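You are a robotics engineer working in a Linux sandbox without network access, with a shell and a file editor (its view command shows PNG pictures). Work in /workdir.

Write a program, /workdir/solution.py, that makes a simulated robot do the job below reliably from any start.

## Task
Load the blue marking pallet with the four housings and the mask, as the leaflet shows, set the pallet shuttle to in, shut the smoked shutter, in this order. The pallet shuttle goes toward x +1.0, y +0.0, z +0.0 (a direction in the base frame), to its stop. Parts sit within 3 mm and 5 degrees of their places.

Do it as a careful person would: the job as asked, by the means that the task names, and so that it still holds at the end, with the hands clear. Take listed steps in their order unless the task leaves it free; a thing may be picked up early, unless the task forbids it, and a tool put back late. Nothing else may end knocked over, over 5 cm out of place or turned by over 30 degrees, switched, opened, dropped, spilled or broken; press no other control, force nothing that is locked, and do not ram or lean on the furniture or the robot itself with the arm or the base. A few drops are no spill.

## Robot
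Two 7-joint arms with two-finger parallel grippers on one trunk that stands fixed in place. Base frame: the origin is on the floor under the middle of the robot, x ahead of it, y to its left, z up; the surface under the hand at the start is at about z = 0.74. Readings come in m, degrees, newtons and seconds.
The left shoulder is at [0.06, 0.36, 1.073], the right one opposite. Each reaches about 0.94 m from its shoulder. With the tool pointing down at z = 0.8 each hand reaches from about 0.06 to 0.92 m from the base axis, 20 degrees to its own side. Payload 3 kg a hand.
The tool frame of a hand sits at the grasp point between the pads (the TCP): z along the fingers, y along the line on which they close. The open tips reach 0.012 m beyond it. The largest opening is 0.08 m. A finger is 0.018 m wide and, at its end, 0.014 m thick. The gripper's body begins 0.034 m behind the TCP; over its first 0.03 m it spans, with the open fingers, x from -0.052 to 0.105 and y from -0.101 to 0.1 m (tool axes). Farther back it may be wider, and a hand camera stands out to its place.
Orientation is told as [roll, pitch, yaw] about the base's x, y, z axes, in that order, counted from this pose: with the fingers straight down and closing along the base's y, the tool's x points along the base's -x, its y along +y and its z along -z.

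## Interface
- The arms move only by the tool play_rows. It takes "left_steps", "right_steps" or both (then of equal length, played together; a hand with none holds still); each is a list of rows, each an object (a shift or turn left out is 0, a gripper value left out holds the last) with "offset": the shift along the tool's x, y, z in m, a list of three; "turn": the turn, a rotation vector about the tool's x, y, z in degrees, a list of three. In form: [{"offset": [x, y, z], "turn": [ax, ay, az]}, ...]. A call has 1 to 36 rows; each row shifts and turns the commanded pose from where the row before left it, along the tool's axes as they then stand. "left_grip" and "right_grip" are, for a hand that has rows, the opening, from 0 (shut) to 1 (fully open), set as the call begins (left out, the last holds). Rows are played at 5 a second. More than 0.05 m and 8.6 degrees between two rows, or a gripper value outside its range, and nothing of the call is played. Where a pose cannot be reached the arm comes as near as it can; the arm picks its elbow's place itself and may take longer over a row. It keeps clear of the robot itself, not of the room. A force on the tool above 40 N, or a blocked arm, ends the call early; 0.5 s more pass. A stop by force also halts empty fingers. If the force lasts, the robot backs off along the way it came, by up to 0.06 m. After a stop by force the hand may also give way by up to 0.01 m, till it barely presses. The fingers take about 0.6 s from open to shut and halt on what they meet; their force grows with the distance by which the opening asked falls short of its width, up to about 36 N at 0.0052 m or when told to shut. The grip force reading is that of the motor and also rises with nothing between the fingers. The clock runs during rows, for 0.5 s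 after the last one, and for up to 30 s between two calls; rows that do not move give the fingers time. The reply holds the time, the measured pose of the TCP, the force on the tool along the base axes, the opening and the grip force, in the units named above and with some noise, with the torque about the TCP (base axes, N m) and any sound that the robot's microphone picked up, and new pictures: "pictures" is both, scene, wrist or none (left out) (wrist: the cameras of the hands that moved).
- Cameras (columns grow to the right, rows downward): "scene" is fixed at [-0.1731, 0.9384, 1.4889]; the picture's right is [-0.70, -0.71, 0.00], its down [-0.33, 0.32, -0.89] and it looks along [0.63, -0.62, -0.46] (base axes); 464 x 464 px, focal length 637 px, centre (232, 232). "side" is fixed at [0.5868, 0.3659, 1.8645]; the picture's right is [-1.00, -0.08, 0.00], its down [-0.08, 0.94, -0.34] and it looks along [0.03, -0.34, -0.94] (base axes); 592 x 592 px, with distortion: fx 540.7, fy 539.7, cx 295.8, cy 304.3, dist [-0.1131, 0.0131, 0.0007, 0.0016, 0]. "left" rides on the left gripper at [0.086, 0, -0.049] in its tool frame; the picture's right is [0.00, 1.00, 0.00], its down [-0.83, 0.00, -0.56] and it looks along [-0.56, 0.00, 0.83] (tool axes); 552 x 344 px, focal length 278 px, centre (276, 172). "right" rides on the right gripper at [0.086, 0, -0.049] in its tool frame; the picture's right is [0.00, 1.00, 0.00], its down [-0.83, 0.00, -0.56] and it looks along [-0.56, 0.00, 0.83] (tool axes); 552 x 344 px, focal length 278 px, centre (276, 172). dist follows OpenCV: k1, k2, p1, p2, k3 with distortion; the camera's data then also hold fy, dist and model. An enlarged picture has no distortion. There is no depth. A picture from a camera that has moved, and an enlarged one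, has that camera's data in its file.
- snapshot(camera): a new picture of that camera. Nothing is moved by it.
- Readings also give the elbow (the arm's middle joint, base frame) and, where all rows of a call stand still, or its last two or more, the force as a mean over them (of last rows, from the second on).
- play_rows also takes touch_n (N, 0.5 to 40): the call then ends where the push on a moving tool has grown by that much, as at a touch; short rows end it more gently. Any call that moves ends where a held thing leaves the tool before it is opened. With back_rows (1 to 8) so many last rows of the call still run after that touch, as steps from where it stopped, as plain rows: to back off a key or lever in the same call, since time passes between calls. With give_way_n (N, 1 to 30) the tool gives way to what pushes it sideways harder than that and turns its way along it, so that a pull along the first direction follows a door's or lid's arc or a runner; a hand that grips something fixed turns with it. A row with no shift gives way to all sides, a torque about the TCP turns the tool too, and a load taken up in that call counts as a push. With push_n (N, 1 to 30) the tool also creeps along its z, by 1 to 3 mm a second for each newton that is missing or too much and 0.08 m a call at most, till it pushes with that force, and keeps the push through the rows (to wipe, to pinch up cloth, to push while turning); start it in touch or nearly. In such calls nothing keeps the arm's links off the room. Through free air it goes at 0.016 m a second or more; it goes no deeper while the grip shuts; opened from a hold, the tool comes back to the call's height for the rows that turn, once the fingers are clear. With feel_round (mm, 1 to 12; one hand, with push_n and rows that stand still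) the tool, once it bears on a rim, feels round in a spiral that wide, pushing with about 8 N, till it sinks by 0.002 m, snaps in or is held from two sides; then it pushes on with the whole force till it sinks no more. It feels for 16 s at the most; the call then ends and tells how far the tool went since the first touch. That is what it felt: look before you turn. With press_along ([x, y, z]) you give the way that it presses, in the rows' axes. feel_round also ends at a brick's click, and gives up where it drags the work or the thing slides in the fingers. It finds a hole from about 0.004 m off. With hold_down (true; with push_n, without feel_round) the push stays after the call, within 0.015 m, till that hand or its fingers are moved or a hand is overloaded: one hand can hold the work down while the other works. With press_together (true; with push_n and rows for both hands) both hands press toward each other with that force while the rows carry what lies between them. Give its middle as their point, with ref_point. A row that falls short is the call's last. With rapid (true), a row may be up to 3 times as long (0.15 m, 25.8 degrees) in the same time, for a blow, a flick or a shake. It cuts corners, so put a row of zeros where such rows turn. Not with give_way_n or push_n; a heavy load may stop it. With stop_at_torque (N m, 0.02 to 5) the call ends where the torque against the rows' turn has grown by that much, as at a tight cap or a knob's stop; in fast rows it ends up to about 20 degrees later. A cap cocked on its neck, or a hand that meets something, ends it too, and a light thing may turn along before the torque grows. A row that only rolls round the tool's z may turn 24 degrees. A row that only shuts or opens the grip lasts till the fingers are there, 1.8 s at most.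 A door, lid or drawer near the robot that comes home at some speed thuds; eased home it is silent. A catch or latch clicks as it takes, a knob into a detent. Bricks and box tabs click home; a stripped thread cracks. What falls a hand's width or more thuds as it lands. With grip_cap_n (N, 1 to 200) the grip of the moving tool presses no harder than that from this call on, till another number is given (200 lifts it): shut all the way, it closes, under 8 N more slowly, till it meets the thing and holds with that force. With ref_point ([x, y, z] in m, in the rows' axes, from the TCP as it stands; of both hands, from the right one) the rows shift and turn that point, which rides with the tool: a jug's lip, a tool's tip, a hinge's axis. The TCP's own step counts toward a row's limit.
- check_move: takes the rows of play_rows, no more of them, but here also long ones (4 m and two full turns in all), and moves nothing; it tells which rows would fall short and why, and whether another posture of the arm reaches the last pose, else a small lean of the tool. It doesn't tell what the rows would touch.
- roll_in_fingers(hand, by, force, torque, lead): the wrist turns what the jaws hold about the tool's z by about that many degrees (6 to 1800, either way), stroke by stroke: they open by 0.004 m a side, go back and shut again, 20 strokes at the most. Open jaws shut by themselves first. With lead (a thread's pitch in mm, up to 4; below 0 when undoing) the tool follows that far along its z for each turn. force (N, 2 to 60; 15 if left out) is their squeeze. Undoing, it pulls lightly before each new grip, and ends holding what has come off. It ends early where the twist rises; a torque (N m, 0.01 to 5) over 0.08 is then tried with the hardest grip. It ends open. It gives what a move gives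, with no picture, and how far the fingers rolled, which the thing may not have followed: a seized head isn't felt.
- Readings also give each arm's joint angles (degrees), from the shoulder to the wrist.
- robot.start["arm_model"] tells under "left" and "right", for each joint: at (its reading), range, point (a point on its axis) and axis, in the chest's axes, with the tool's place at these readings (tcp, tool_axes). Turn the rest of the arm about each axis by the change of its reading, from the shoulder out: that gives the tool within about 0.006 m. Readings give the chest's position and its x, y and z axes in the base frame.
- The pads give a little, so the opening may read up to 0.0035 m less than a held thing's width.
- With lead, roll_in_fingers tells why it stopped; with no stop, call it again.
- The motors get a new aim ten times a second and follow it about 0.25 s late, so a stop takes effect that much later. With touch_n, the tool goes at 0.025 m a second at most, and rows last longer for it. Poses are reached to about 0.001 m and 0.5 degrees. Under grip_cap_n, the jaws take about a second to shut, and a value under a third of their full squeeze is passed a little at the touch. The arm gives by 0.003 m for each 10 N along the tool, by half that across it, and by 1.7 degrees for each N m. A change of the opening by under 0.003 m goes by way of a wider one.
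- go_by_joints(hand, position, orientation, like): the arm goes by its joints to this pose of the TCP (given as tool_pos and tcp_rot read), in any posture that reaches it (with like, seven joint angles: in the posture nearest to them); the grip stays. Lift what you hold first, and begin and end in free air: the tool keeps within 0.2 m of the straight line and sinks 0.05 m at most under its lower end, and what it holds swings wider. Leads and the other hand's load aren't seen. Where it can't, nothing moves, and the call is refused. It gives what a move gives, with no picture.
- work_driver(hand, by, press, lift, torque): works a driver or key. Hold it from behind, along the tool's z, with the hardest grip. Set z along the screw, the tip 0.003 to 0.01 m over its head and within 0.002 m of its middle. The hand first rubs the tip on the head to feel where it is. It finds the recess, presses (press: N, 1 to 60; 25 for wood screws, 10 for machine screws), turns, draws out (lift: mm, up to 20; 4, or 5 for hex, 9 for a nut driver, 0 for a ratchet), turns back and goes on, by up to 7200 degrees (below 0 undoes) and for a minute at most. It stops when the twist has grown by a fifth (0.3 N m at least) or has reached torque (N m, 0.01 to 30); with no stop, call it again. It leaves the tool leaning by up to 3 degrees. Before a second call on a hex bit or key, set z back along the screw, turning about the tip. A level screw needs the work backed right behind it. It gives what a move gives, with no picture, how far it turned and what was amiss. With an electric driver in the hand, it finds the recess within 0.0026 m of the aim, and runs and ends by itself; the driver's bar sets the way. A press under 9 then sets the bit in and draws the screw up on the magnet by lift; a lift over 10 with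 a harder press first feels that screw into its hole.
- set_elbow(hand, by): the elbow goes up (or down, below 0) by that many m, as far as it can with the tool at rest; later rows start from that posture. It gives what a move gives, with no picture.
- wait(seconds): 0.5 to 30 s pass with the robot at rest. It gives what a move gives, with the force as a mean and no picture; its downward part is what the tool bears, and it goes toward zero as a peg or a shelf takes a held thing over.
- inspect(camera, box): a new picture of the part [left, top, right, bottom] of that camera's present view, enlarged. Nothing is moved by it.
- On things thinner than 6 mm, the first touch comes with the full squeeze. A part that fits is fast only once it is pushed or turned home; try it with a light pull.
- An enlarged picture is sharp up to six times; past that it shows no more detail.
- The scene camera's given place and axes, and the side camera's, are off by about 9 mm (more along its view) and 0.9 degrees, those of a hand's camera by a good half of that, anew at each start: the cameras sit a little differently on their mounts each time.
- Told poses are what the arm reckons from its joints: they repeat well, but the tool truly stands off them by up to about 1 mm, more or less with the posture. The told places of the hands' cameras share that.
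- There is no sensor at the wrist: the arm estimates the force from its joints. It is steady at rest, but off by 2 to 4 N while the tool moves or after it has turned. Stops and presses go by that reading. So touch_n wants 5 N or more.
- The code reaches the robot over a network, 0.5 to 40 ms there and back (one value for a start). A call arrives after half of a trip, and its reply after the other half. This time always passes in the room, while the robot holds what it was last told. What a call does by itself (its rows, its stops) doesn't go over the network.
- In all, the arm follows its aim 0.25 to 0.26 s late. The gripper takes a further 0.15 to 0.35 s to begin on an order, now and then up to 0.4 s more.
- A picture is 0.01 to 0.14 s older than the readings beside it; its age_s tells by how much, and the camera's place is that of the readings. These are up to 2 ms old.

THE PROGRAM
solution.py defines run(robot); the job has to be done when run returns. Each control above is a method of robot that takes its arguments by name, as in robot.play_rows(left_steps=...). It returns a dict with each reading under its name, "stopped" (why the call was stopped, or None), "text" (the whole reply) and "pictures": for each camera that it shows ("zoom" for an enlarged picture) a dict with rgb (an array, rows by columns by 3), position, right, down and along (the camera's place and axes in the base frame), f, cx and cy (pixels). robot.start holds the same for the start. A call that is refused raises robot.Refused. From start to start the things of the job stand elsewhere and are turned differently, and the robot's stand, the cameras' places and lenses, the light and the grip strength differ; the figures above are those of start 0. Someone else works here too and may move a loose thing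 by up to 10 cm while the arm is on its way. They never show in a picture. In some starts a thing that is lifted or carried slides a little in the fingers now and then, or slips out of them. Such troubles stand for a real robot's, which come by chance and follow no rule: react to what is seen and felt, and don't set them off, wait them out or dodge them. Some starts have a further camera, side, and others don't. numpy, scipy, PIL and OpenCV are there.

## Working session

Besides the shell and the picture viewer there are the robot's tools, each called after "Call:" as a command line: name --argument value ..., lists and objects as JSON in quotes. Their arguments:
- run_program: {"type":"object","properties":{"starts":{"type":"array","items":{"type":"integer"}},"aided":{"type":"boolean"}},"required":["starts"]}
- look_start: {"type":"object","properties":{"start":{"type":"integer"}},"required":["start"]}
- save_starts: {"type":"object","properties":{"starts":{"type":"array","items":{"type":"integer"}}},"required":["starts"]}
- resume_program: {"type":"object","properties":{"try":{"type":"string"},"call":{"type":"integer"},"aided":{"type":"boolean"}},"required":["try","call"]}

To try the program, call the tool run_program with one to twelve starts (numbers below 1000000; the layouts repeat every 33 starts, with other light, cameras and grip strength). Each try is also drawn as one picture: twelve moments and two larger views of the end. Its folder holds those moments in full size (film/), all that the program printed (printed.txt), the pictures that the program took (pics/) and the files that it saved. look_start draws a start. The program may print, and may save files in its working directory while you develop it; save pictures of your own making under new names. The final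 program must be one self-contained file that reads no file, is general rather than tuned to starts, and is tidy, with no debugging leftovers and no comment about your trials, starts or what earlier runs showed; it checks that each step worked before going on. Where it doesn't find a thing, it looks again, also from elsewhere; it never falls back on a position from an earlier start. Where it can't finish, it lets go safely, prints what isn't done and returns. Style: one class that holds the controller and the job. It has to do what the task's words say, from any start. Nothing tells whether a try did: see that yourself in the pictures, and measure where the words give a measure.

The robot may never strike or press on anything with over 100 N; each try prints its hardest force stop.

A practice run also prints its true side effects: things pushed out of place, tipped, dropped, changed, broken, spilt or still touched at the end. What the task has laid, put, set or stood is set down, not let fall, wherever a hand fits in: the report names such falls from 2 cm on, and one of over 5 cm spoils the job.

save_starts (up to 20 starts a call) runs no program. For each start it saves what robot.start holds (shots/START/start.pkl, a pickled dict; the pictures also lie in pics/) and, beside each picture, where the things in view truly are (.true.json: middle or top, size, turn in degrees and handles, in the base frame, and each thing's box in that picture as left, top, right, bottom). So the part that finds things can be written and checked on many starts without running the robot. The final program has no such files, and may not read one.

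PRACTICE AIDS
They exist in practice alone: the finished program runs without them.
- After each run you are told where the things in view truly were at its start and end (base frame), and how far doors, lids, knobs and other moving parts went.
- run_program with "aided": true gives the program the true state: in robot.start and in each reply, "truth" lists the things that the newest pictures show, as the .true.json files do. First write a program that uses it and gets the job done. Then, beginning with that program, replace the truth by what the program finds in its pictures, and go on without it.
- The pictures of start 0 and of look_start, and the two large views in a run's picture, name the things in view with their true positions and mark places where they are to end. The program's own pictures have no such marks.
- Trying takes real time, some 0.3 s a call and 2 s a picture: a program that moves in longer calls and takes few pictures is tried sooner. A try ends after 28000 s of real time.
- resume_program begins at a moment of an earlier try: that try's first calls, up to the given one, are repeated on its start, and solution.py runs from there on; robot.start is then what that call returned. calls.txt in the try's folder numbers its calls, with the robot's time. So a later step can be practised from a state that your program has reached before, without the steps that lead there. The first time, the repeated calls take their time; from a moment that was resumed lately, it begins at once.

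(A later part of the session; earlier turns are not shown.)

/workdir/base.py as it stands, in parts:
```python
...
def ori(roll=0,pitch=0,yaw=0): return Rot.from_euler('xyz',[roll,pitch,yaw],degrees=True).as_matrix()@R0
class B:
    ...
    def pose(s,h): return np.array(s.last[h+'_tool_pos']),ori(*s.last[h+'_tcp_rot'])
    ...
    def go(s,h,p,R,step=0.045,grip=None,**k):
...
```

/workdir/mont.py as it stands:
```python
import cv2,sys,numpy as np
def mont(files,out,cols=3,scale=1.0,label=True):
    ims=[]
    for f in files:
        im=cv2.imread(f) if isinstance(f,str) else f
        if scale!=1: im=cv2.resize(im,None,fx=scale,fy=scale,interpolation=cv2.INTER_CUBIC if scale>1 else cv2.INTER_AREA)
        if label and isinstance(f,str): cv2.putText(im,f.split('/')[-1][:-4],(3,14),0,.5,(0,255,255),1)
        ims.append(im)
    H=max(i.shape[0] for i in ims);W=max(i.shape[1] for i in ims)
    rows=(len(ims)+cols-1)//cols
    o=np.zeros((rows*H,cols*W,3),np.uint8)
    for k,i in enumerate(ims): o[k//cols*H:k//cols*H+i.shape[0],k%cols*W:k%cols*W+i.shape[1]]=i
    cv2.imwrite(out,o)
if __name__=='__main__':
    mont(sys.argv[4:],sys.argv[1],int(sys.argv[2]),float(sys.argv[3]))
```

```bash
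cd /workdir; R=runs/005_start4; grep -E '^go|stopped|gap|grip_force' $R/printed.txt | grep -v right_ | sed -e 's/\[[-0-9., ]*\] \([0-9.]*\)$/t=\1/' | cut -c1-210 | sed -n '10,62p'
```

```text
go left [0.3799 0.0871 0.8014] err mm [ 0.   0.2 -0.4] deg 0.1 None [2.0, -0.7, -1.5] 0.0599 t=16.2
go left [0.38  0.087 0.763] err mm [ 0.3  0.3 -0.5] deg 0.17 None [2.5, -1.0, -1.9] 0.0599 t=17.6
go left [0.3803 0.0873 0.7625] err mm [0.  0.1 0.1] deg 0.1 None [2.3, -1.1, -1.9] 0.0599 t=18.4
go left [0.38  0.087 0.763] err mm [-0.4 -0.9 -0.2] deg 0.33 None [2.2, -0.5, -2.3] 0.0 t=19.9
left_finger_gap: 0.0
left_grip_force: 11.6
go left [0.3796 0.0861 0.7628] err mm [ 0.   0.  -0.1] deg 0.0 None [2.2, -0.5, -2.5] 0.0 t=20.7
go left [0.38  0.087 0.86 ] err mm [0.3 0.7 0. ] deg 0.37 None [2.5, -0.6, -2.3] 0.0 t=21.9
go left [0.3803 0.0877 0.86  ] err mm [ 0.1 -0.2 -0.1] deg 0.0 None [2.2, -0.6, -2.1] 0.0 t=22.6
go left [0.495 0.038 0.855] err mm [ 0.5 -0.1  0.7] deg 0.33 None [1.8, -0.4, -0.1] 0.0 t=24.1
go left [0.495 0.038 0.835] err mm [-0.6 -0.1  0.4] deg 0.22 None [1.8, -0.1, 0.0] 0.0 t=24.8
go left [0.535 0.038 0.825] err mm [ 0.2  0.2 -0.8] deg 0.25 None [2.1, -0.3, -0.9] 0.0 t=26.4
go left [0.5352 0.0382 0.8242] err mm [ 0.  -0.1  0.1] deg 0.1 None [1.6, -0.3, -1.3] 0.0 t=27.1
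go left [0.535 0.038 0.806] err mm [ 0.6 -0.2  0.4] deg 0.3 None [2.1, -0.3, -0.2] 0.0 t=28.6
go left [0.535 0.038 0.806] err mm [-0.5  0.1  0.4] deg 0.3 None [2.7, -0.1, -0.1] 0.0 t=29.3
go left [0.5345 0.0381 0.8064] err mm [0.1 0.  0. ] deg 0.0 None [2.7, -0.2, -0.3] 0.0 t=30.1
go left [0.535 0.038 0.788] err mm [ 0.  -0.3 -0.3] deg 0.22 None [0.3, -0.7, -0.6] 0.0 t=32.7
left_finger_gap: 0.0
left_grip_force: 11.7
go left [0.535  0.0377 0.7877] err mm [-0.1  0.   0.1] deg 0.0 None [0.3, -0.7, -0.3] 0.0 t=33.5
go left [0.5349 0.0377 0.7878] err mm [ 0.1 -0.1  0. ] deg 0.52 None [-0.5, -0.8, -0.5] 0.0143 t=39.1
go left [0.535  0.0376 0.7878] err mm [0. 0. 0.] deg 0.0 None [-0.4, -0.9, -0.6] 0.0143 t=39.8
go left [0.535 0.038 0.83 ] err mm [-0.7  0.8 -0.9] deg 0.22 None [-0.8, -0.3, -4.0] 0.0143 t=41.4
go left [0.5343 0.0388 0.8291] err mm [ 0.2 -0.3  0.1] deg 0.0 None [-0.2, -0.8, -3.6] 0.0143 t=42.1
go left [0.495 0.038 0.84 ] err mm [-0.4  0.1  0.2] deg 0.17 None [-0.2, -1.1, -2.3] 0.0143 t=42.9
go left [0.495 0.038 0.88 ] err mm [ 0.7  0.1 -0.8] deg 0.14 None [-1.1, -1.2, -1.9] 0.0143 t=43.7
go left [ 0.38  -0.091  0.88 ] err mm [ 0.  -0.2  1.6] deg 0.2 None [-0.5, -0.2, -3.1] 0.0143 t=46.1
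go left [ 0.38  -0.091  0.8  ] err mm [ 0.2  0.2 -0.4] deg 0.1 None [-0.4, -0.8, -3.0] 0.0143 t=50.8
go left [ 0.3802 -0.0908  0.7996] err mm [ 0.4  0.2 -0.3] deg 0.32 None [0.2, -0.5, -2.5] 0.0143 t=55.3
go left [ 0.38  -0.091  0.763] err mm [ 2.2 -3.4 18.7] deg 1.22 stopped in row 4 (left hand): the force on the tool passed its limit at 41 N (the readings are from after the stop); the commanded pose is now the
go left [ 0.3822 -0.0944  0.7817] err mm [ 0.4 -0.5  0. ] deg 0.1 None [-0.2, 0.1, 1.8] 0.013 t=58.8
go left [ 0.38  -0.091  0.763] err mm [ 1.7 -3.3 16.3] deg 0.22 stopped in row 1 (left hand): the force on the tool passed its limit at 40 N (the readings are from after the stop); the commanded pose is now the
left_finger_gap: 0.0
left_grip_force: 16.2
stopped in row 1 (left hand): the force on the tool passed its limit at 40 N (the readings are from after the stop); the commanded pose is now the measured one
go left [ 0.3817 -0.0943  0.7793] err mm [0.  0.  0.2] deg 0.2 None [-1.3, -0.4, 1.5] 0.0 t=60.8
go left [ 0.38  -0.091  0.86 ] err mm [ 0.1 -0.5 -0.7] deg 0.37 None [-0.3, -0.5, -1.8] 0.0 t=61.8
go left [ 0.3801 -0.0915  0.8593] err mm [-0.1  0.  -0.1] deg 0.1 None [-0.5, -0.4, -1.3] 0.0 t=62.6
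go left [0.495 0.007 0.855] err mm [-0.5  0.8  0.1] deg 0.22 None [-1.3, -0.2, -0.6] 0.0 t=64.9
go left [0.495 0.007 0.835] err mm [ 0.2 -0.4 -0.2] deg 0.2 None [-1.2, -0.3, -0.2] 0.0 t=65.6
go left [0.535 0.007 0.825] err mm [-0.2  0.3 -0.3] deg 0.14 None [-1.4, -0.3, -0.6] 0.0 t=67.2
go left [0.5348 0.0073 0.8247] err mm [ 0.1  0.2 -0.2] deg 0.5 None [-0.6, -0.4, -0.9] 0.0 t=67.9
go left [0.535 0.007 0.806] err mm [-0.1  0.3  0.6] deg 0.14 None [-1.3, -0.8, -1.7] 0.0 t=69.3
go left [0.535 0.007 0.806] err mm [ 0.   0.2 -0.5] deg 0.14 None [-1.6, 0.0, -1.3] 0.0 t=70.1
go left [0.535  0.0072 0.8055] err mm [0. 0. 0.] deg 0.0 None [-1.6, -0.1, -1.4] 0.0 t=70.8
go left [0.535 0.007 0.788] err mm [-0.3 -0.6  0.4] deg 0.14 None [0.0, -0.5, 1.4] 0.0 t=73.3
left_finger_gap: 0.0
left_grip_force: 16.4
go left [0.5347 0.0064 0.7884] err mm [0.1 0.  0.2] deg 0.0 None [-0.1, -0.4, 1.3] 0.0 t=74.0
go left [0.5348 0.0064 0.7886] err mm [0.2 0.3 0.2] deg 0.54 None [0.1, 0.1, 1.0] 0.0497 t=75.3
go left [0.535  0.0067 0.7888] err mm [ 0.   0.1 -0.1] deg 0.0 None [0.3, 0.1, 1.1] 0.0497 t=76.0
go left [0.535 0.007 0.83 ] err mm [ 0.1 -0.   0.7] deg 0.14 None [-0.1, 1.0, 0.0] 0.0497 t=77.6
go left [0.5351 0.007  0.8307] err mm [ 0.  -0.1 -0.3] deg 0.0 None [0.1, 0.9, 0.2] 0.0497 t=78.3
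```

View /workdir/runs/005_start4/film.png

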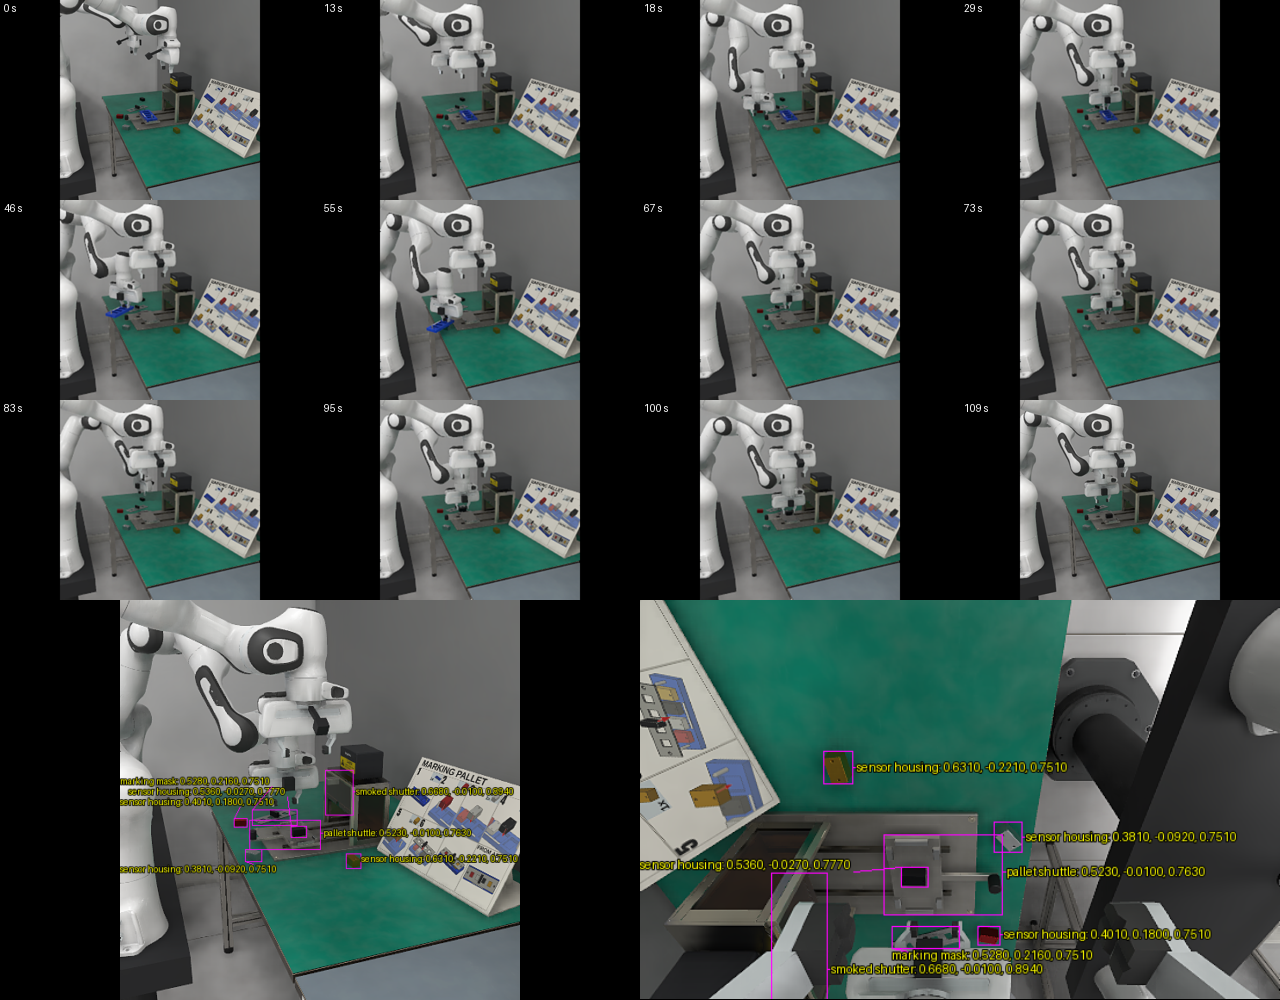

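```bash
cd /workdir; R=runs/005_start4; python3 mont.py v/a.png 3 1 $R/g0.png $R/g1.png $R/red_a.png $R/black_az.png $R/black_bz.png $R/black_cz.png $R/black_d.png $R/black_dz.png $R/black_fz.png; grep -A22 -m3 'clock' $R/printed.txt | tail -24 | grep -v right_ | cut -c1-200
```

```text
--
clock: 60.0
left_tool_pos: [0.3817, -0.0943, 0.7793]
left_tcp_rot: [0.0, 0.1, -140.2]
left_force: [-2.0, 0.4, 4.5]
left_torque: [0.04, 0.06, -0.13]
left_finger_gap: 0.0
left_grip_force: 16.2
left_joint angles: [38.8, 32.2, 14.3, 123.8, -17.9, 25.8, -72.9]
left_elbow: [0.2311, 0.1962, 1.298]
left joints allow a turn about the tool's z of: [160.0, -240.0]
chest position: [0.0001, -0.0, 1.0734]
chest axes: [[1.0, 0.0, -0.0001], [0.0, 1.0, 0.0001], [0.0001, -0.0001, 1.0]]
stops so far: 2, the hardest at 41 N
stopped in row 1 (left hand): the force on the tool passed its limit at 40 N (the readings are from after the stop); the commanded pose is now the measured one
go left [ 0.3817 -0.0943  0.7793] err mm [0.  0.  0.2] deg 0.2 None [-1.3, -0.4, 1.5] 0.0 [38.9, 32.2, 14.3, 123.9, -18.0, 25.7, -72.9] 60.8
```

View /workdir/v/a.png

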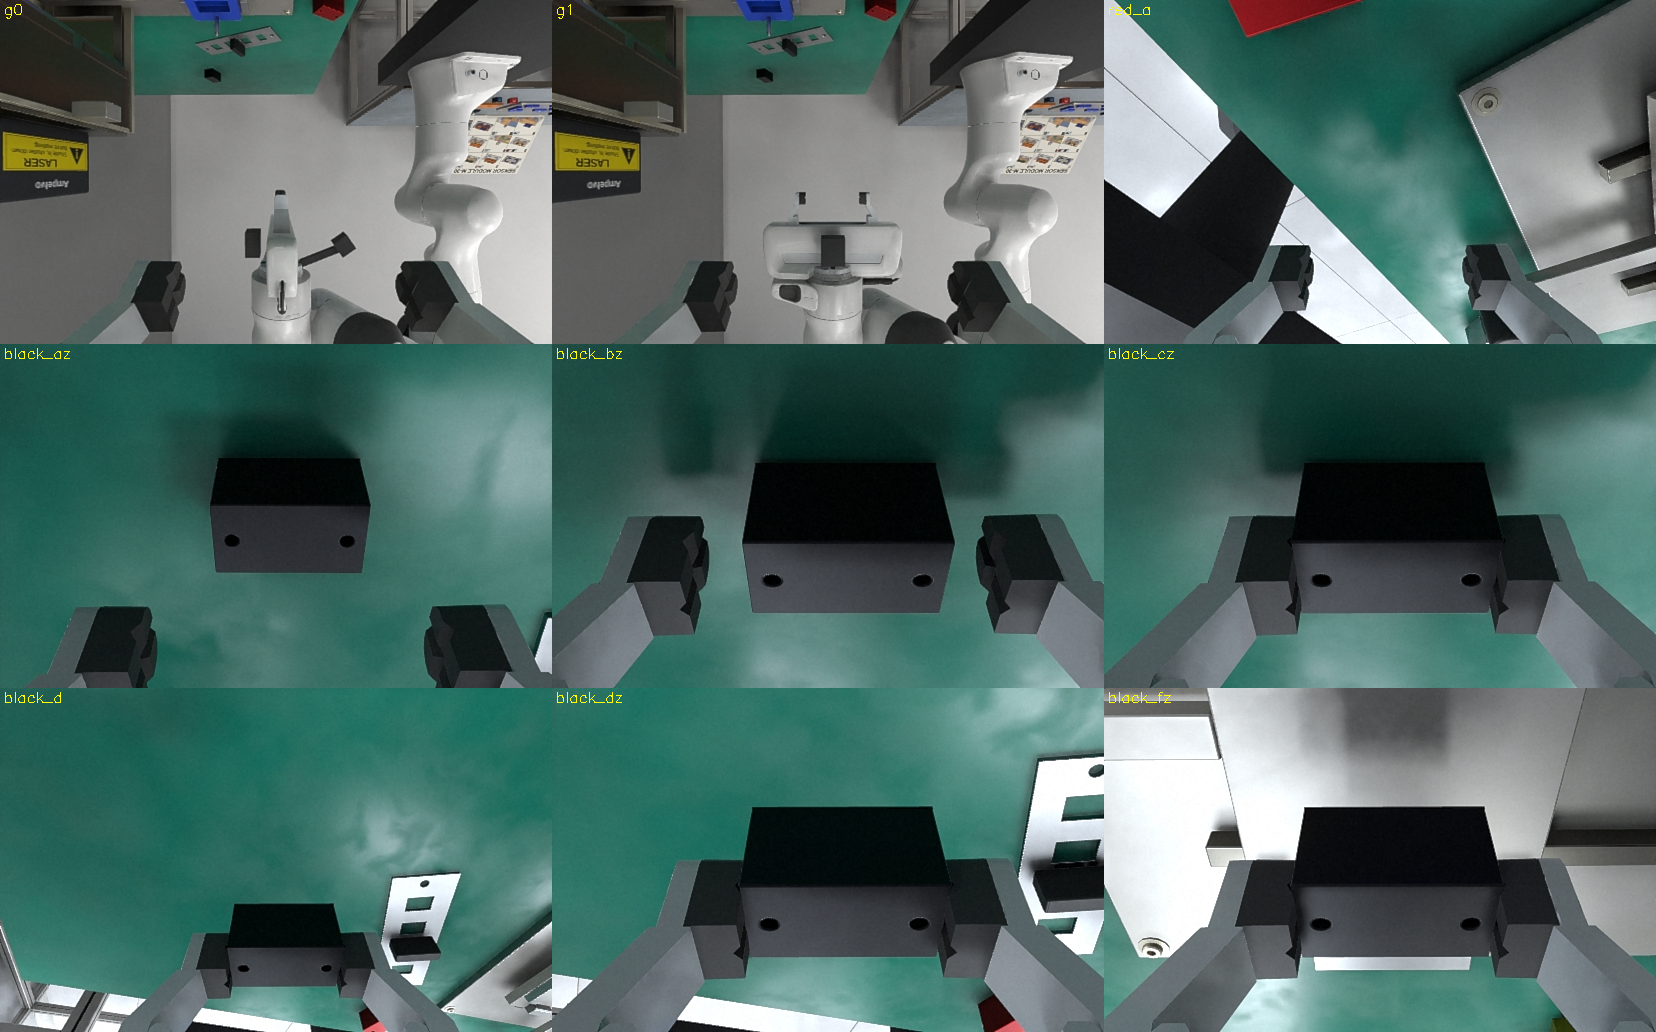

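```bash
cd /workdir; cat base.py > solution.py; cat >> solution.py <<'E'
def run(robot):
    b=B(robot); np.set_printoptions(suppress=True,precision=2,linewidth=200)
    h='left'
    b.go('right',[0.45,-0.35,1.1],ori(0,0,0))
    for T in([0.5,0.04,0.86],[0.74,0.24,0.86]):
        R=ori(0,0,-90); T=np.array(T)
        b.go(h,T+[0,0,0.1],R)
        b.go(h,T,R)
        def step(d,n=1,hold=0,tag='',turn=(0,0,0),**k):
            rows=[{'offset':(R.T@np.array(d)*1e-3/n).tolist(),'turn':[t/n for t in turn]}]*n+[{}]*hold
            b.last=robot.play_rows(left_steps=rows,**k); p,Q=b.pose(h)
            print(tag,d,turn,'->',(p-T)*1000,np.degrees(Rot.from_matrix(Q@R.T).as_rotvec()),b.last[h+'_force'],b.last['clock'])
        step([0,0,0]);step([0,0,0],hold=5)
        b.last=robot.wait(seconds=2); print('wait',(b.pose(h)[0]-T)*1000)
        for i in range(5): step([0.3,0,0])
        for i in range(5): step([-0.3,0,0])
        for i in range(4): step([0,0.3,0])
        for i in range(4): step([0,-0.3,0])
        for i in range(4): step([0,0,-2])
        step([0,0,8]); step([0,0,-8],n=8); step([0,0,8]); step([0,0,-8],n=8,touch_n=8)
        for i in range(3): step([0,0,0],turn=(0,0,0.3))
        step([0,0,0],turn=(0,0,-0.9))
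        print(robot.check_move(left_steps=[{'offset':[0,0.4,0]}]))
E
```

```text
(no output)
```

Call:
run_program --starts '[4]'

```text
start 4: the program ran to its end; ended at 68 s after 73 calls; force stops 3, the hardest at 50 N; side effects: none; picture: runs/006_start4/film.png
truly, at the start (base frame, m): sensor housing middle [0.38, 0.087, 0.751], turned 59.0 degrees; sensor housing middle [0.38, -0.091, 0.751], turned 40.0 degrees; sensor housing middle [0.612, 0.375, 0.751], turned -162.0 degrees; sensor housing middle [0.631, -0.221, 0.751], turned -175.0 degrees; marking mask middle [0.528, 0.216, 0.751], turned 23.0 degrees; pallet shuttle middle [0.523, -0.01, 0.763], slid to 0.0 (shut 0.0, open 0.195); smoked shutter middle [0.668, -0.01, 0.894], slid to 0.0846 (shut 0.0, open 0.085); marking pallet middle [0.535, -0.01, 0.785], turned -90.0 degrees; leaflet middle [0.865, -0.348, 0.873], turned -81.0 degrees
truly, at the end (base frame, m): sensor housing middle [0.38, 0.087, 0.751], turned 59.0 degrees; sensor housing middle [0.38, -0.091, 0.751], turned 40.0 degrees; sensor housing middle [0.612, 0.375, 0.751], turned -162.0 degrees; sensor housing middle [0.631, -0.221, 0.751], turned -175.0 degrees; marking mask middle [0.528, 0.216, 0.751], turned 23.0 degrees; pallet shuttle middle [0.523, -0.01, 0.763], slid to 0.0 (shut 0.0, open 0.195); smoked shutter middle [0.668, -0.01, 0.894], slid to 0.0846 (shut 0.0, open 0.085); marking pallet middle [0.535, -0.01, 0.785], turned -90.0 degrees
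truly, parts that move: pallet shuttle slides from 0 (shut) to 195 (open) mm: 0 at the start, 0 to 0 on the way, 0 at the end; smoked shutter slides from 0 (shut) to 85 (open) mm: 84.6 at the start, 84.6 to 84.6 on the way, 84.6 at the end
1   18. ] [ 0.66 -1.32 -3.51] [-8.0, 0.0, 0.6] 48.3
 [-0.3, 0, 0] (0, 0, 0) -> [-173.4 -140.1   18. ] [ 0.66 -1.32 -3.51] [-8.1, 0.0, 0.8] 49.0
 [-0.3, 0, 0] (0, 0, 0) -> [-173.4 -140.1   18. ] [ 0.66 -1.32 -3.51] [-8.1, -0.2, 0.8] 49.8
 [-0.3, 0, 0] (0, 0, 0) -> [-173.5 -140.4   18.2] [ 0.66 -1.22 -3.41] [-6.7, 0.4, 0.4] 50.5
 [0, 0.3, 0] (0, 0, 0) -> [-173.5 -139.9   18.1] [ 0.66 -1.22 -3.51] [-4.9, -1.0, 1.0] 51.2
 [0, 0.3, 0] (0, 0, 0) -> [-173.5 -139.8   18.1] [ 0.66 -1.22 -3.61] [-4.9, -0.8, 0.9] 52.0
 [0, 0.3, 0] (0, 0, 0) -> [-173.5 -139.8   18.1] [ 0.66 -1.22 -3.61] [-4.9, -1.0, 0.9] 52.7
 [0, 0.3, 0] (0, 0, 0) -> [-173.5 -139.8   18.1] [ 0.66 -1.22 -3.61] [-5.0, -0.9, 0.9] 53.5
 [0, -0.3, 0] (0, 0, 0) -> [-173.5 -139.8   18.1] [ 0.66 -1.22 -3.61] [-4.9, -0.9, 0.8] 54.2
 [0, -0.3, 0] (0, 0, 0) -> [-173.5 -139.8   18.1] [ 0.66 -1.22 -3.61] [-4.8, -0.9, 0.9] 55.0
 [0, -0.3, 0] (0, 0, 0) -> [-173.5 -139.8   18.1] [ 0.66 -1.22 -3.61] [-4.8, -0.8, 0.8] 55.7
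 [0, -0.3, 0] (0, 0, 0) -> [-173.4 -140.1   17.9] [ 0.66 -1.32 -3.41] [-6.8, 0.6, 1.1] 56.5
 [0, 0, -2] (0, 0, 0) -> [-173.4 -139.9   16.4] [ 0.57 -1.22 -3.31] [-2.4, 0.0, 0.2] 57.2
 [0, 0, -2] (0, 0, 0) -> [-173.1 -140.    14.5] [ 0.56 -1.52 -3.21] [-6.3, 1.6, 3.1] 58.0
 [0, 0, -2] (0, 0, 0) -> [-173.2 -140.    13.2] [ 0.65 -1.72 -3.21] [0.1, 0.4, -0.6] 58.8
 [0, 0, -2] (0, 0, 0) -> [-173.3 -139.7   11.2] [ 0.65 -1.62 -3.31] [-0.1, 0.4, 0.0] 59.6
 [0, 0, 8] (0, 0, 0) -> [-173.1 -139.6   19.4] [ 0.56 -1.62 -3.21] [-0.6, -0.1, -0.9] 60.3
 [0, 0, -8] (0, 0, 0) -> [-173.1 -139.9   11.5] [ 0.65 -1.62 -3.31] [-0.5, 0.5, 0.8] 62.5
 [0, 0, 8] (0, 0, 0) -> [-173.2 -139.6   19.2] [ 0.55 -1.62 -3.31] [-0.8, 0.2, -0.7] 63.2
 [0, 0, -8] (0, 0, 0) -> [-173.4 -139.8   11.5] [ 0.65 -1.62 -3.31] [0.5, -0.5, 0.8] 65.4
 [0, 0, 0] (0, 0, 0.3) -> [-173.4 -139.6   11.6] [ 0.65 -1.62 -3.81] [0.3, -0.4, 0.8] 66.1
 [0, 0, 0] (0, 0, 0.3) -> [-173.4 -139.7   11.6] [ 0.65 -1.62 -3.81] [0.4, -0.4, 0.9] 66.8
 [0, 0, 0] (0, 0, 0.3) -> [-173.4 -139.7   11.6] [ 0.64 -1.63 -4.31] [0.7, -0.5, 0.7] 67.6
 [0, 0, 0] (0, 0, -0.9) -> [-173.5 -139.8   11.5] [ 0.66 -1.52 -3.31] [1.0, -0.5, 0.7] 68.3
{'stopped': None, 'text': 'left hand would fall short: row 1 (row 1: the arm is stretched; short by 0.143 m and 0.0 degrees; no clear posture reaches the last pose from here)', 'left hand would fall short': 'row 1 (row 1: the arm is stretched; short by 0.143 m and 0.0 degrees; no clear posture reaches the last pose from here)', 'pictures': {}}
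```

```bash
cd /workdir; cut -c1-420 runs/006_start4/printed.txt
```

```text
go right [ 0.45 -0.35  1.1 ] err mm [-0.3  0.3 -0.2] deg 0.22 None [-0.3, 0.5, -1.3] 0.0799 [4.0, -29.4, -2.3, 143.6, -1.1, 65.6, 2.4] 1.4
go left [0.5  0.04 0.96] err mm [-0.2 -0.5  0.2] deg 0.25 None [1.8, -0.7, -0.2] 0.0799 [22.0, 7.8, 14.2, 126.5, -2.7, 46.0, -51.8] 4.3
go left [0.5  0.04 0.86] err mm [-0.3 -0.1  0.3] deg 0.22 None [2.8, -1.0, -0.6] 0.0799 [23.0, 19.2, 12.7, 128.4, -7.8, 33.2, -48.5] 5.5
 [0, 0, 0] (0, 0, 0) -> [-0.3  0.1  0.1] [0.2 0.1 0. ] [3.2, -0.9, -1.5] 6.2
 [0, 0, 0] (0, 0, 0) -> [-0.2  0.   0.2] [0.2 0.1 0. ] [3.2, -1.0, -1.5] 7.9
wait [-0.2  0.   0.2]
 [0.3, 0, 0] (0, 0, 0) -> [1.1 0.5 0.1] [0.2 0.1 0. ] [2.7, -0.9, -2.0] 11.2
 [0.3, 0, 0] (0, 0, 0) -> [1.  0.5 0.1] [0.2 0.1 0. ] [2.8, -0.9, -1.8] 12.0
 [0.3, 0, 0] (0, 0, 0) -> [1.1 0.5 0.1] [0.2 0.1 0. ] [2.9, -0.8, -1.8] 12.7
 [0.3, 0, 0] (0, 0, 0) -> [1.1 0.5 0.1] [0.2 0.1 0. ] [2.7, -0.6, -1.8] 13.4
 [0.3, 0, 0] (0, 0, 0) -> [2.  0.3 0. ] [0.2 0.1 0. ] [2.7, -0.8, -1.8] 14.2
 [-0.3, 0, 0] (0, 0, 0) -> [2.  0.3 0.1] [0.2 0.1 0. ] [2.6, -1.0, -1.9] 14.9
 [-0.3, 0, 0] (0, 0, 0) -> [1.  0.7 0.3] [0.2 0.1 0. ] [2.7, -1.1, -1.7] 15.7
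 [-0.3, 0, 0] (0, 0, 0) -> [1.  0.7 0.2] [0.2 0.1 0. ] [2.8, -1.1, -1.7] 16.4
 [-0.3, 0, 0] (0, 0, 0) -> [1.  0.7 0.2] [0.2 0.1 0. ] [2.8, -1.0, -1.7] 17.2
 [-0.3, 0, 0] (0, 0, 0) -> [1.  0.7 0.2] [0.2 0.1 0. ] [2.8, -1.1, -1.8] 17.9
 [0, 0.3, 0] (0, 0, 0) -> [0.  0.9 0.3] [0.2 0.1 0. ] [2.8, -0.7, -1.5] 18.7
 [0, 0.3, 0] (0, 0, 0) -> [0.1 0.9 0.3] [0.2 0.1 0. ] [2.7, -0.6, -1.6] 19.4
 [0, 0.3, 0] (0, 0, 0) -> [0.  0.9 0.2] [0.2 0.1 0. ] [2.8, -0.7, -1.6] 20.1
 [0, 0.3, 0] (0, 0, 0) -> [0.3 2.  0. ] [0.2 0.1 0. ] [2.5, -0.4, -1.3] 20.9
 [0, -0.3, 0] (0, 0, 0) -> [0.2 0.9 0.3] [0.2 0.1 0. ] [2.2, 0.0, -1.4] 21.6
 [0, -0.3, 0] (0, 0, 0) -> [0.1 0.9 0.1] [0.2 0.1 0. ] [2.3, -0.1, -1.3] 22.4
 [0, -0.3, 0] (0, 0, 0) -> [0.2 0.9 0.2] [0.2 0.1 0. ] [2.2, -0.1, -1.2] 23.1
 [0, -0.3, 0] (0, 0, 0) -> [0.2 0.9 0.2] [0.2 0.1 0. ] [2.0, -0.1, -1.2] 23.9
 [0, 0, -2] (0, 0, 0) -> [-0.1  0.4 -2.5] [0.2 0.1 0. ] [2.1, 0.1, -1.3] 24.6
 [0, 0, -2] (0, 0, 0) -> [ 0.1  0.5 -3.8] [0.2 0.1 0. ] [2.1, 0.2, -0.9] 25.4
 [0, 0, -2] (0, 0, 0) -> [ 0.   0.4 -5.9] [0.2 0.1 0. ] [2.2, 0.3, -1.1] 26.1
 [0, 0, -2] (0, 0, 0) -> [ 0.   0.3 -7.7] [0.2 0.1 0. ] [1.7, 0.5, -0.9] 26.8
 [0, 0, 8] (0, 0, 0) -> [-0.1  0.8 -0.2] [0.2 0.1 0. ] [1.0, -0.5, -2.0] 27.6
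 [0, 0, -8] (0, 0, 0) -> [ 0.2  0.3 -7.9] [0.2 0.1 0. ] [2.0, -0.4, 0.0] 29.7
 [0, 0, 8] (0, 0, 0) -> [ 0.1  0.7 -0.1] [0.2 0.1 0. ] [1.9, -0.5, -0.7] 30.5
 [0, 0, -8] (0, 0, 0) -> [ 0.5  0.4 -7.9] [0.2 0.1 0. ] [0.4, -0.3, 0.2] 32.6
 [0, 0, 0] (0, 0, 0.3) -> [ 0.3  0.5 -8. ] [-0.  -0.4 -0.5] [0.3, 0.0, 0.2] 33.4
 [0, 0, 0] (0, 0, 0.3) -> [ 0.4  0.4 -7.9] [-0.  -0.4 -0.5] [0.1, -0.1, 0.2] 34.1
 [0, 0, 0] (0, 0, 0.3) -> [ 0.4  0.4 -7.9] [-0.  -0.4 -1. ] [0.0, -0.2, 0.1] 34.9
 [0, 0, 0] (0, 0, -0.9) -> [ 0.4  0.4 -8. ] [-0.  -0.4 -0.5] [0.1, -0.3, 0.0] 35.6
{'stopped': None, 'text': 'left hand would fall short: row 1 (row 1: the arm is stretched; short by 0.099 m and 0.0 degrees; no clear posture reaches the last pose from here)', 'left hand would fall short': 'row 1 (row 1: the arm is stretched; short by 0.099 m and 0.0 degrees; no clear posture reaches the last pose from here)', 'pictures': {}}
go left [0.74 0.24 0.96] err mm [-174.3 -141.5  -80.7] deg 2.49 stopped in row 4 (left hand): the force on the tool passed its limit at 50 N (the readings are from after the stop); the commanded pose is now the measured one [-4.0, -0.7, -1.4] 0.0799 [16.0, 20.1, 11.4, 123.1, -7.5, 37.4, -59.6] 37.2
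go left [0.74 0.24 0.86] err mm [-173.4 -140.1   17.9] deg 3.93 stopped in row 2 (left hand): the force on the tool passed its limit at 40 N (the readings are from after the stop); the commanded pose is now the measured one [-5.1, 0.3, 0.9] 0.0799 [16.0, 20.0, 11.3, 123.9, -8.5, 35.8, -60.2] 38.0
 [0, 0, 0] (0, 0, 0) -> [-173.5 -140.3   18.1] [ 0.66 -1.32 -3.51] [-6.9, 0.7, 0.9] 38.8
 [0, 0, 0] (0, 0, 0) -> [-173.5 -140.3   18.1] [ 0.66 -1.32 -3.41] [-6.9, 0.7, 0.8] 40.5
wait [-173.5 -140.3   18.1]
 [0.3, 0, 0] (0, 0, 0) -> [-173.5 -140.3   18.1] [ 0.66 -1.32 -3.51] [-6.8, 0.7, 0.8] 43.8
 [0.3, 0, 0] (0, 0, 0) -> [-173.5 -140.3   18.1] [ 0.66 -1.32 -3.51] [-6.8, 0.7, 0.8] 44.5
 [0.3, 0, 0] (0, 0, 0) -> [-173.5 -140.3   18.1] [ 0.66 -1.32 -3.51] [-6.8, 0.7, 0.8] 45.3
 [0.3, 0, 0] (0, 0, 0) -> [-173.5 -140.3   18.1] [ 0.66 -1.32 -3.51] [-6.8, 0.6, 0.8] 46.0
 [0.3, 0, 0] (0, 0, 0) -> [-173.2 -140.3   17.6] [ 0.66 -1.52 -3.41] [-9.7, 1.1, 1.5] 46.8
 [-0.3, 0, 0] (0, 0, 0) -> [-173.2 -140.3   17.6] [ 0.65 -1.62 -3.41] [-9.7, 1.0, 1.2] 47.5
 [-0.3, 0, 0] (0, 0, 0) -> [-173.4 -140.1   18. ] [ 0.66 -1.32 -3.51] [-8.0, 0.0, 0.6] 48.3
 [-0.3, 0, 0] (0, 0, 0) -> [-173.4 -140.1   18. ] [ 0.66 -1.32 -3.51] [-8.1, 0.0, 0.8] 49.0
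 [-0.3, 0, 0] (0, 0, 0) -> [-173.4 -140.1   18. ] [ 0.66 -1.32 -3.51] [-8.1, -0.2, 0.8] 49.8
 [-0.3, 0, 0] (0, 0, 0) -> [-173.5 -140.4   18.2] [ 0.66 -1.22 -3.41] [-6.7, 0.4, 0.4] 50.5
 [0, 0.3, 0] (0, 0, 0) -> [-173.5 -139.9   18.1] [ 0.66 -1.22 -3.51] [-4.9, -1.0, 1.0] 51.2
 [0, 0.3, 0] (0, 0, 0) -> [-173.5 -139.8   18.1] [ 0.66 -1.22 -3.61] [-4.9, -0.8, 0.9] 52.0
 [0, 0.3, 0] (0, 0, 0) -> [-173.5 -139.8   18.1] [ 0.66 -1.22 -3.61] [-4.9, -1.0, 0.9] 52.7
 [0, 0.3, 0] (0, 0, 0) -> [-173.5 -139.8   18.1] [ 0.66 -1.22 -3.61] [-5.0, -0.9, 0.9] 53.5
 [0, -0.3, 0] (0, 0, 0) -> [-173.5 -139.8   18.1] [ 0.66 -1.22 -3.61] [-4.9, -0.9, 0.8] 54.2
 [0, -0.3, 0] (0, 0, 0) -> [-173.5 -139.8   18.1] [ 0.66 -1.22 -3.61] [-4.8, -0.9, 0.9] 55.0
 [0, -0.3, 0] (0, 0, 0) -> [-173.5 -139.8   18.1] [ 0.66 -1.22 -3.61] [-4.8, -0.8, 0.8] 55.7
 [0, -0.3, 0] (0, 0, 0) -> [-173.4 -140.1   17.9] [ 0.66 -1.32 -3.41] [-6.8, 0.6, 1.1] 56.5
 [0, 0, -2] (0, 0, 0) -> [-173.4 -139.9   16.4] [ 0.57 -1.22 -3.31] [-2.4, 0.0, 0.2] 57.2
 [0, 0, -2] (0, 0, 0) -> [-173.1 -140.    14.5] [ 0.56 -1.52 -3.21] [-6.3, 1.6, 3.1] 58.0
 [0, 0, -2] (0, 0, 0) -> [-173.2 -140.    13.2] [ 0.65 -1.72 -3.21] [0.1, 0.4, -0.6] 58.8
 [0, 0, -2] (0, 0, 0) -> [-173.3 -139.7   11.2] [ 0.65 -1.62 -3.31] [-0.1, 0.4, 0.0] 59.6
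 [0, 0, 8] (0, 0, 0) -> [-173.1 -139.6   19.4] [ 0.56 -1.62 -3.21] [-0.6, -0.1, -0.9] 60.3
 [0, 0, -8] (0, 0, 0) -> [-173.1 -139.9   11.5] [ 0.65 -1.62 -3.31] [-0.5, 0.5, 0.8] 62.5
 [0, 0, 8] (0, 0, 0) -> [-173.2 -139.6   19.2] [ 0.55 -1.62 -3.31] [-0.8, 0.2, -0.7] 63.2
 [0, 0, -8] (0, 0, 0) -> [-173.4 -139.8   11.5] [ 0.65 -1.62 -3.31] [0.5, -0.5, 0.8] 65.4
 [0, 0, 0] (0, 0, 0.3) -> [-173.4 -139.6   11.6] [ 0.65 -1.62 -3.81] [0.3, -0.4, 0.8] 66.1
 [0, 0, 0] (0, 0, 0.3) -> [-173.4 -139.7   11.6] [ 0.65 -1.62 -3.81] [0.4, -0.4, 0.9] 66.8
 [0, 0, 0] (0, 0, 0.3) -> [-173.4 -139.7   11.6] [ 0.64 -1.63 -4.31] [0.7, -0.5, 0.7] 67.6
 [0, 0, 0] (0, 0, -0.9) -> [-173.5 -139.8   11.5] [ 0.66 -1.52 -3.31] [1.0, -0.5, 0.7] 68.3
{'stopped': None, 'text': 'left hand would fall short: row 1 (row 1: the arm is stretched; short by 0.143 m and 0.0 degrees; no clear posture reaches the last pose from here)', 'left hand would fall short': 'row 1 (row 1: the arm is stretched; short by 0.143 m and 0.0 degrees; no clear posture reaches the last pose from here)', 'pictures': {}}
```

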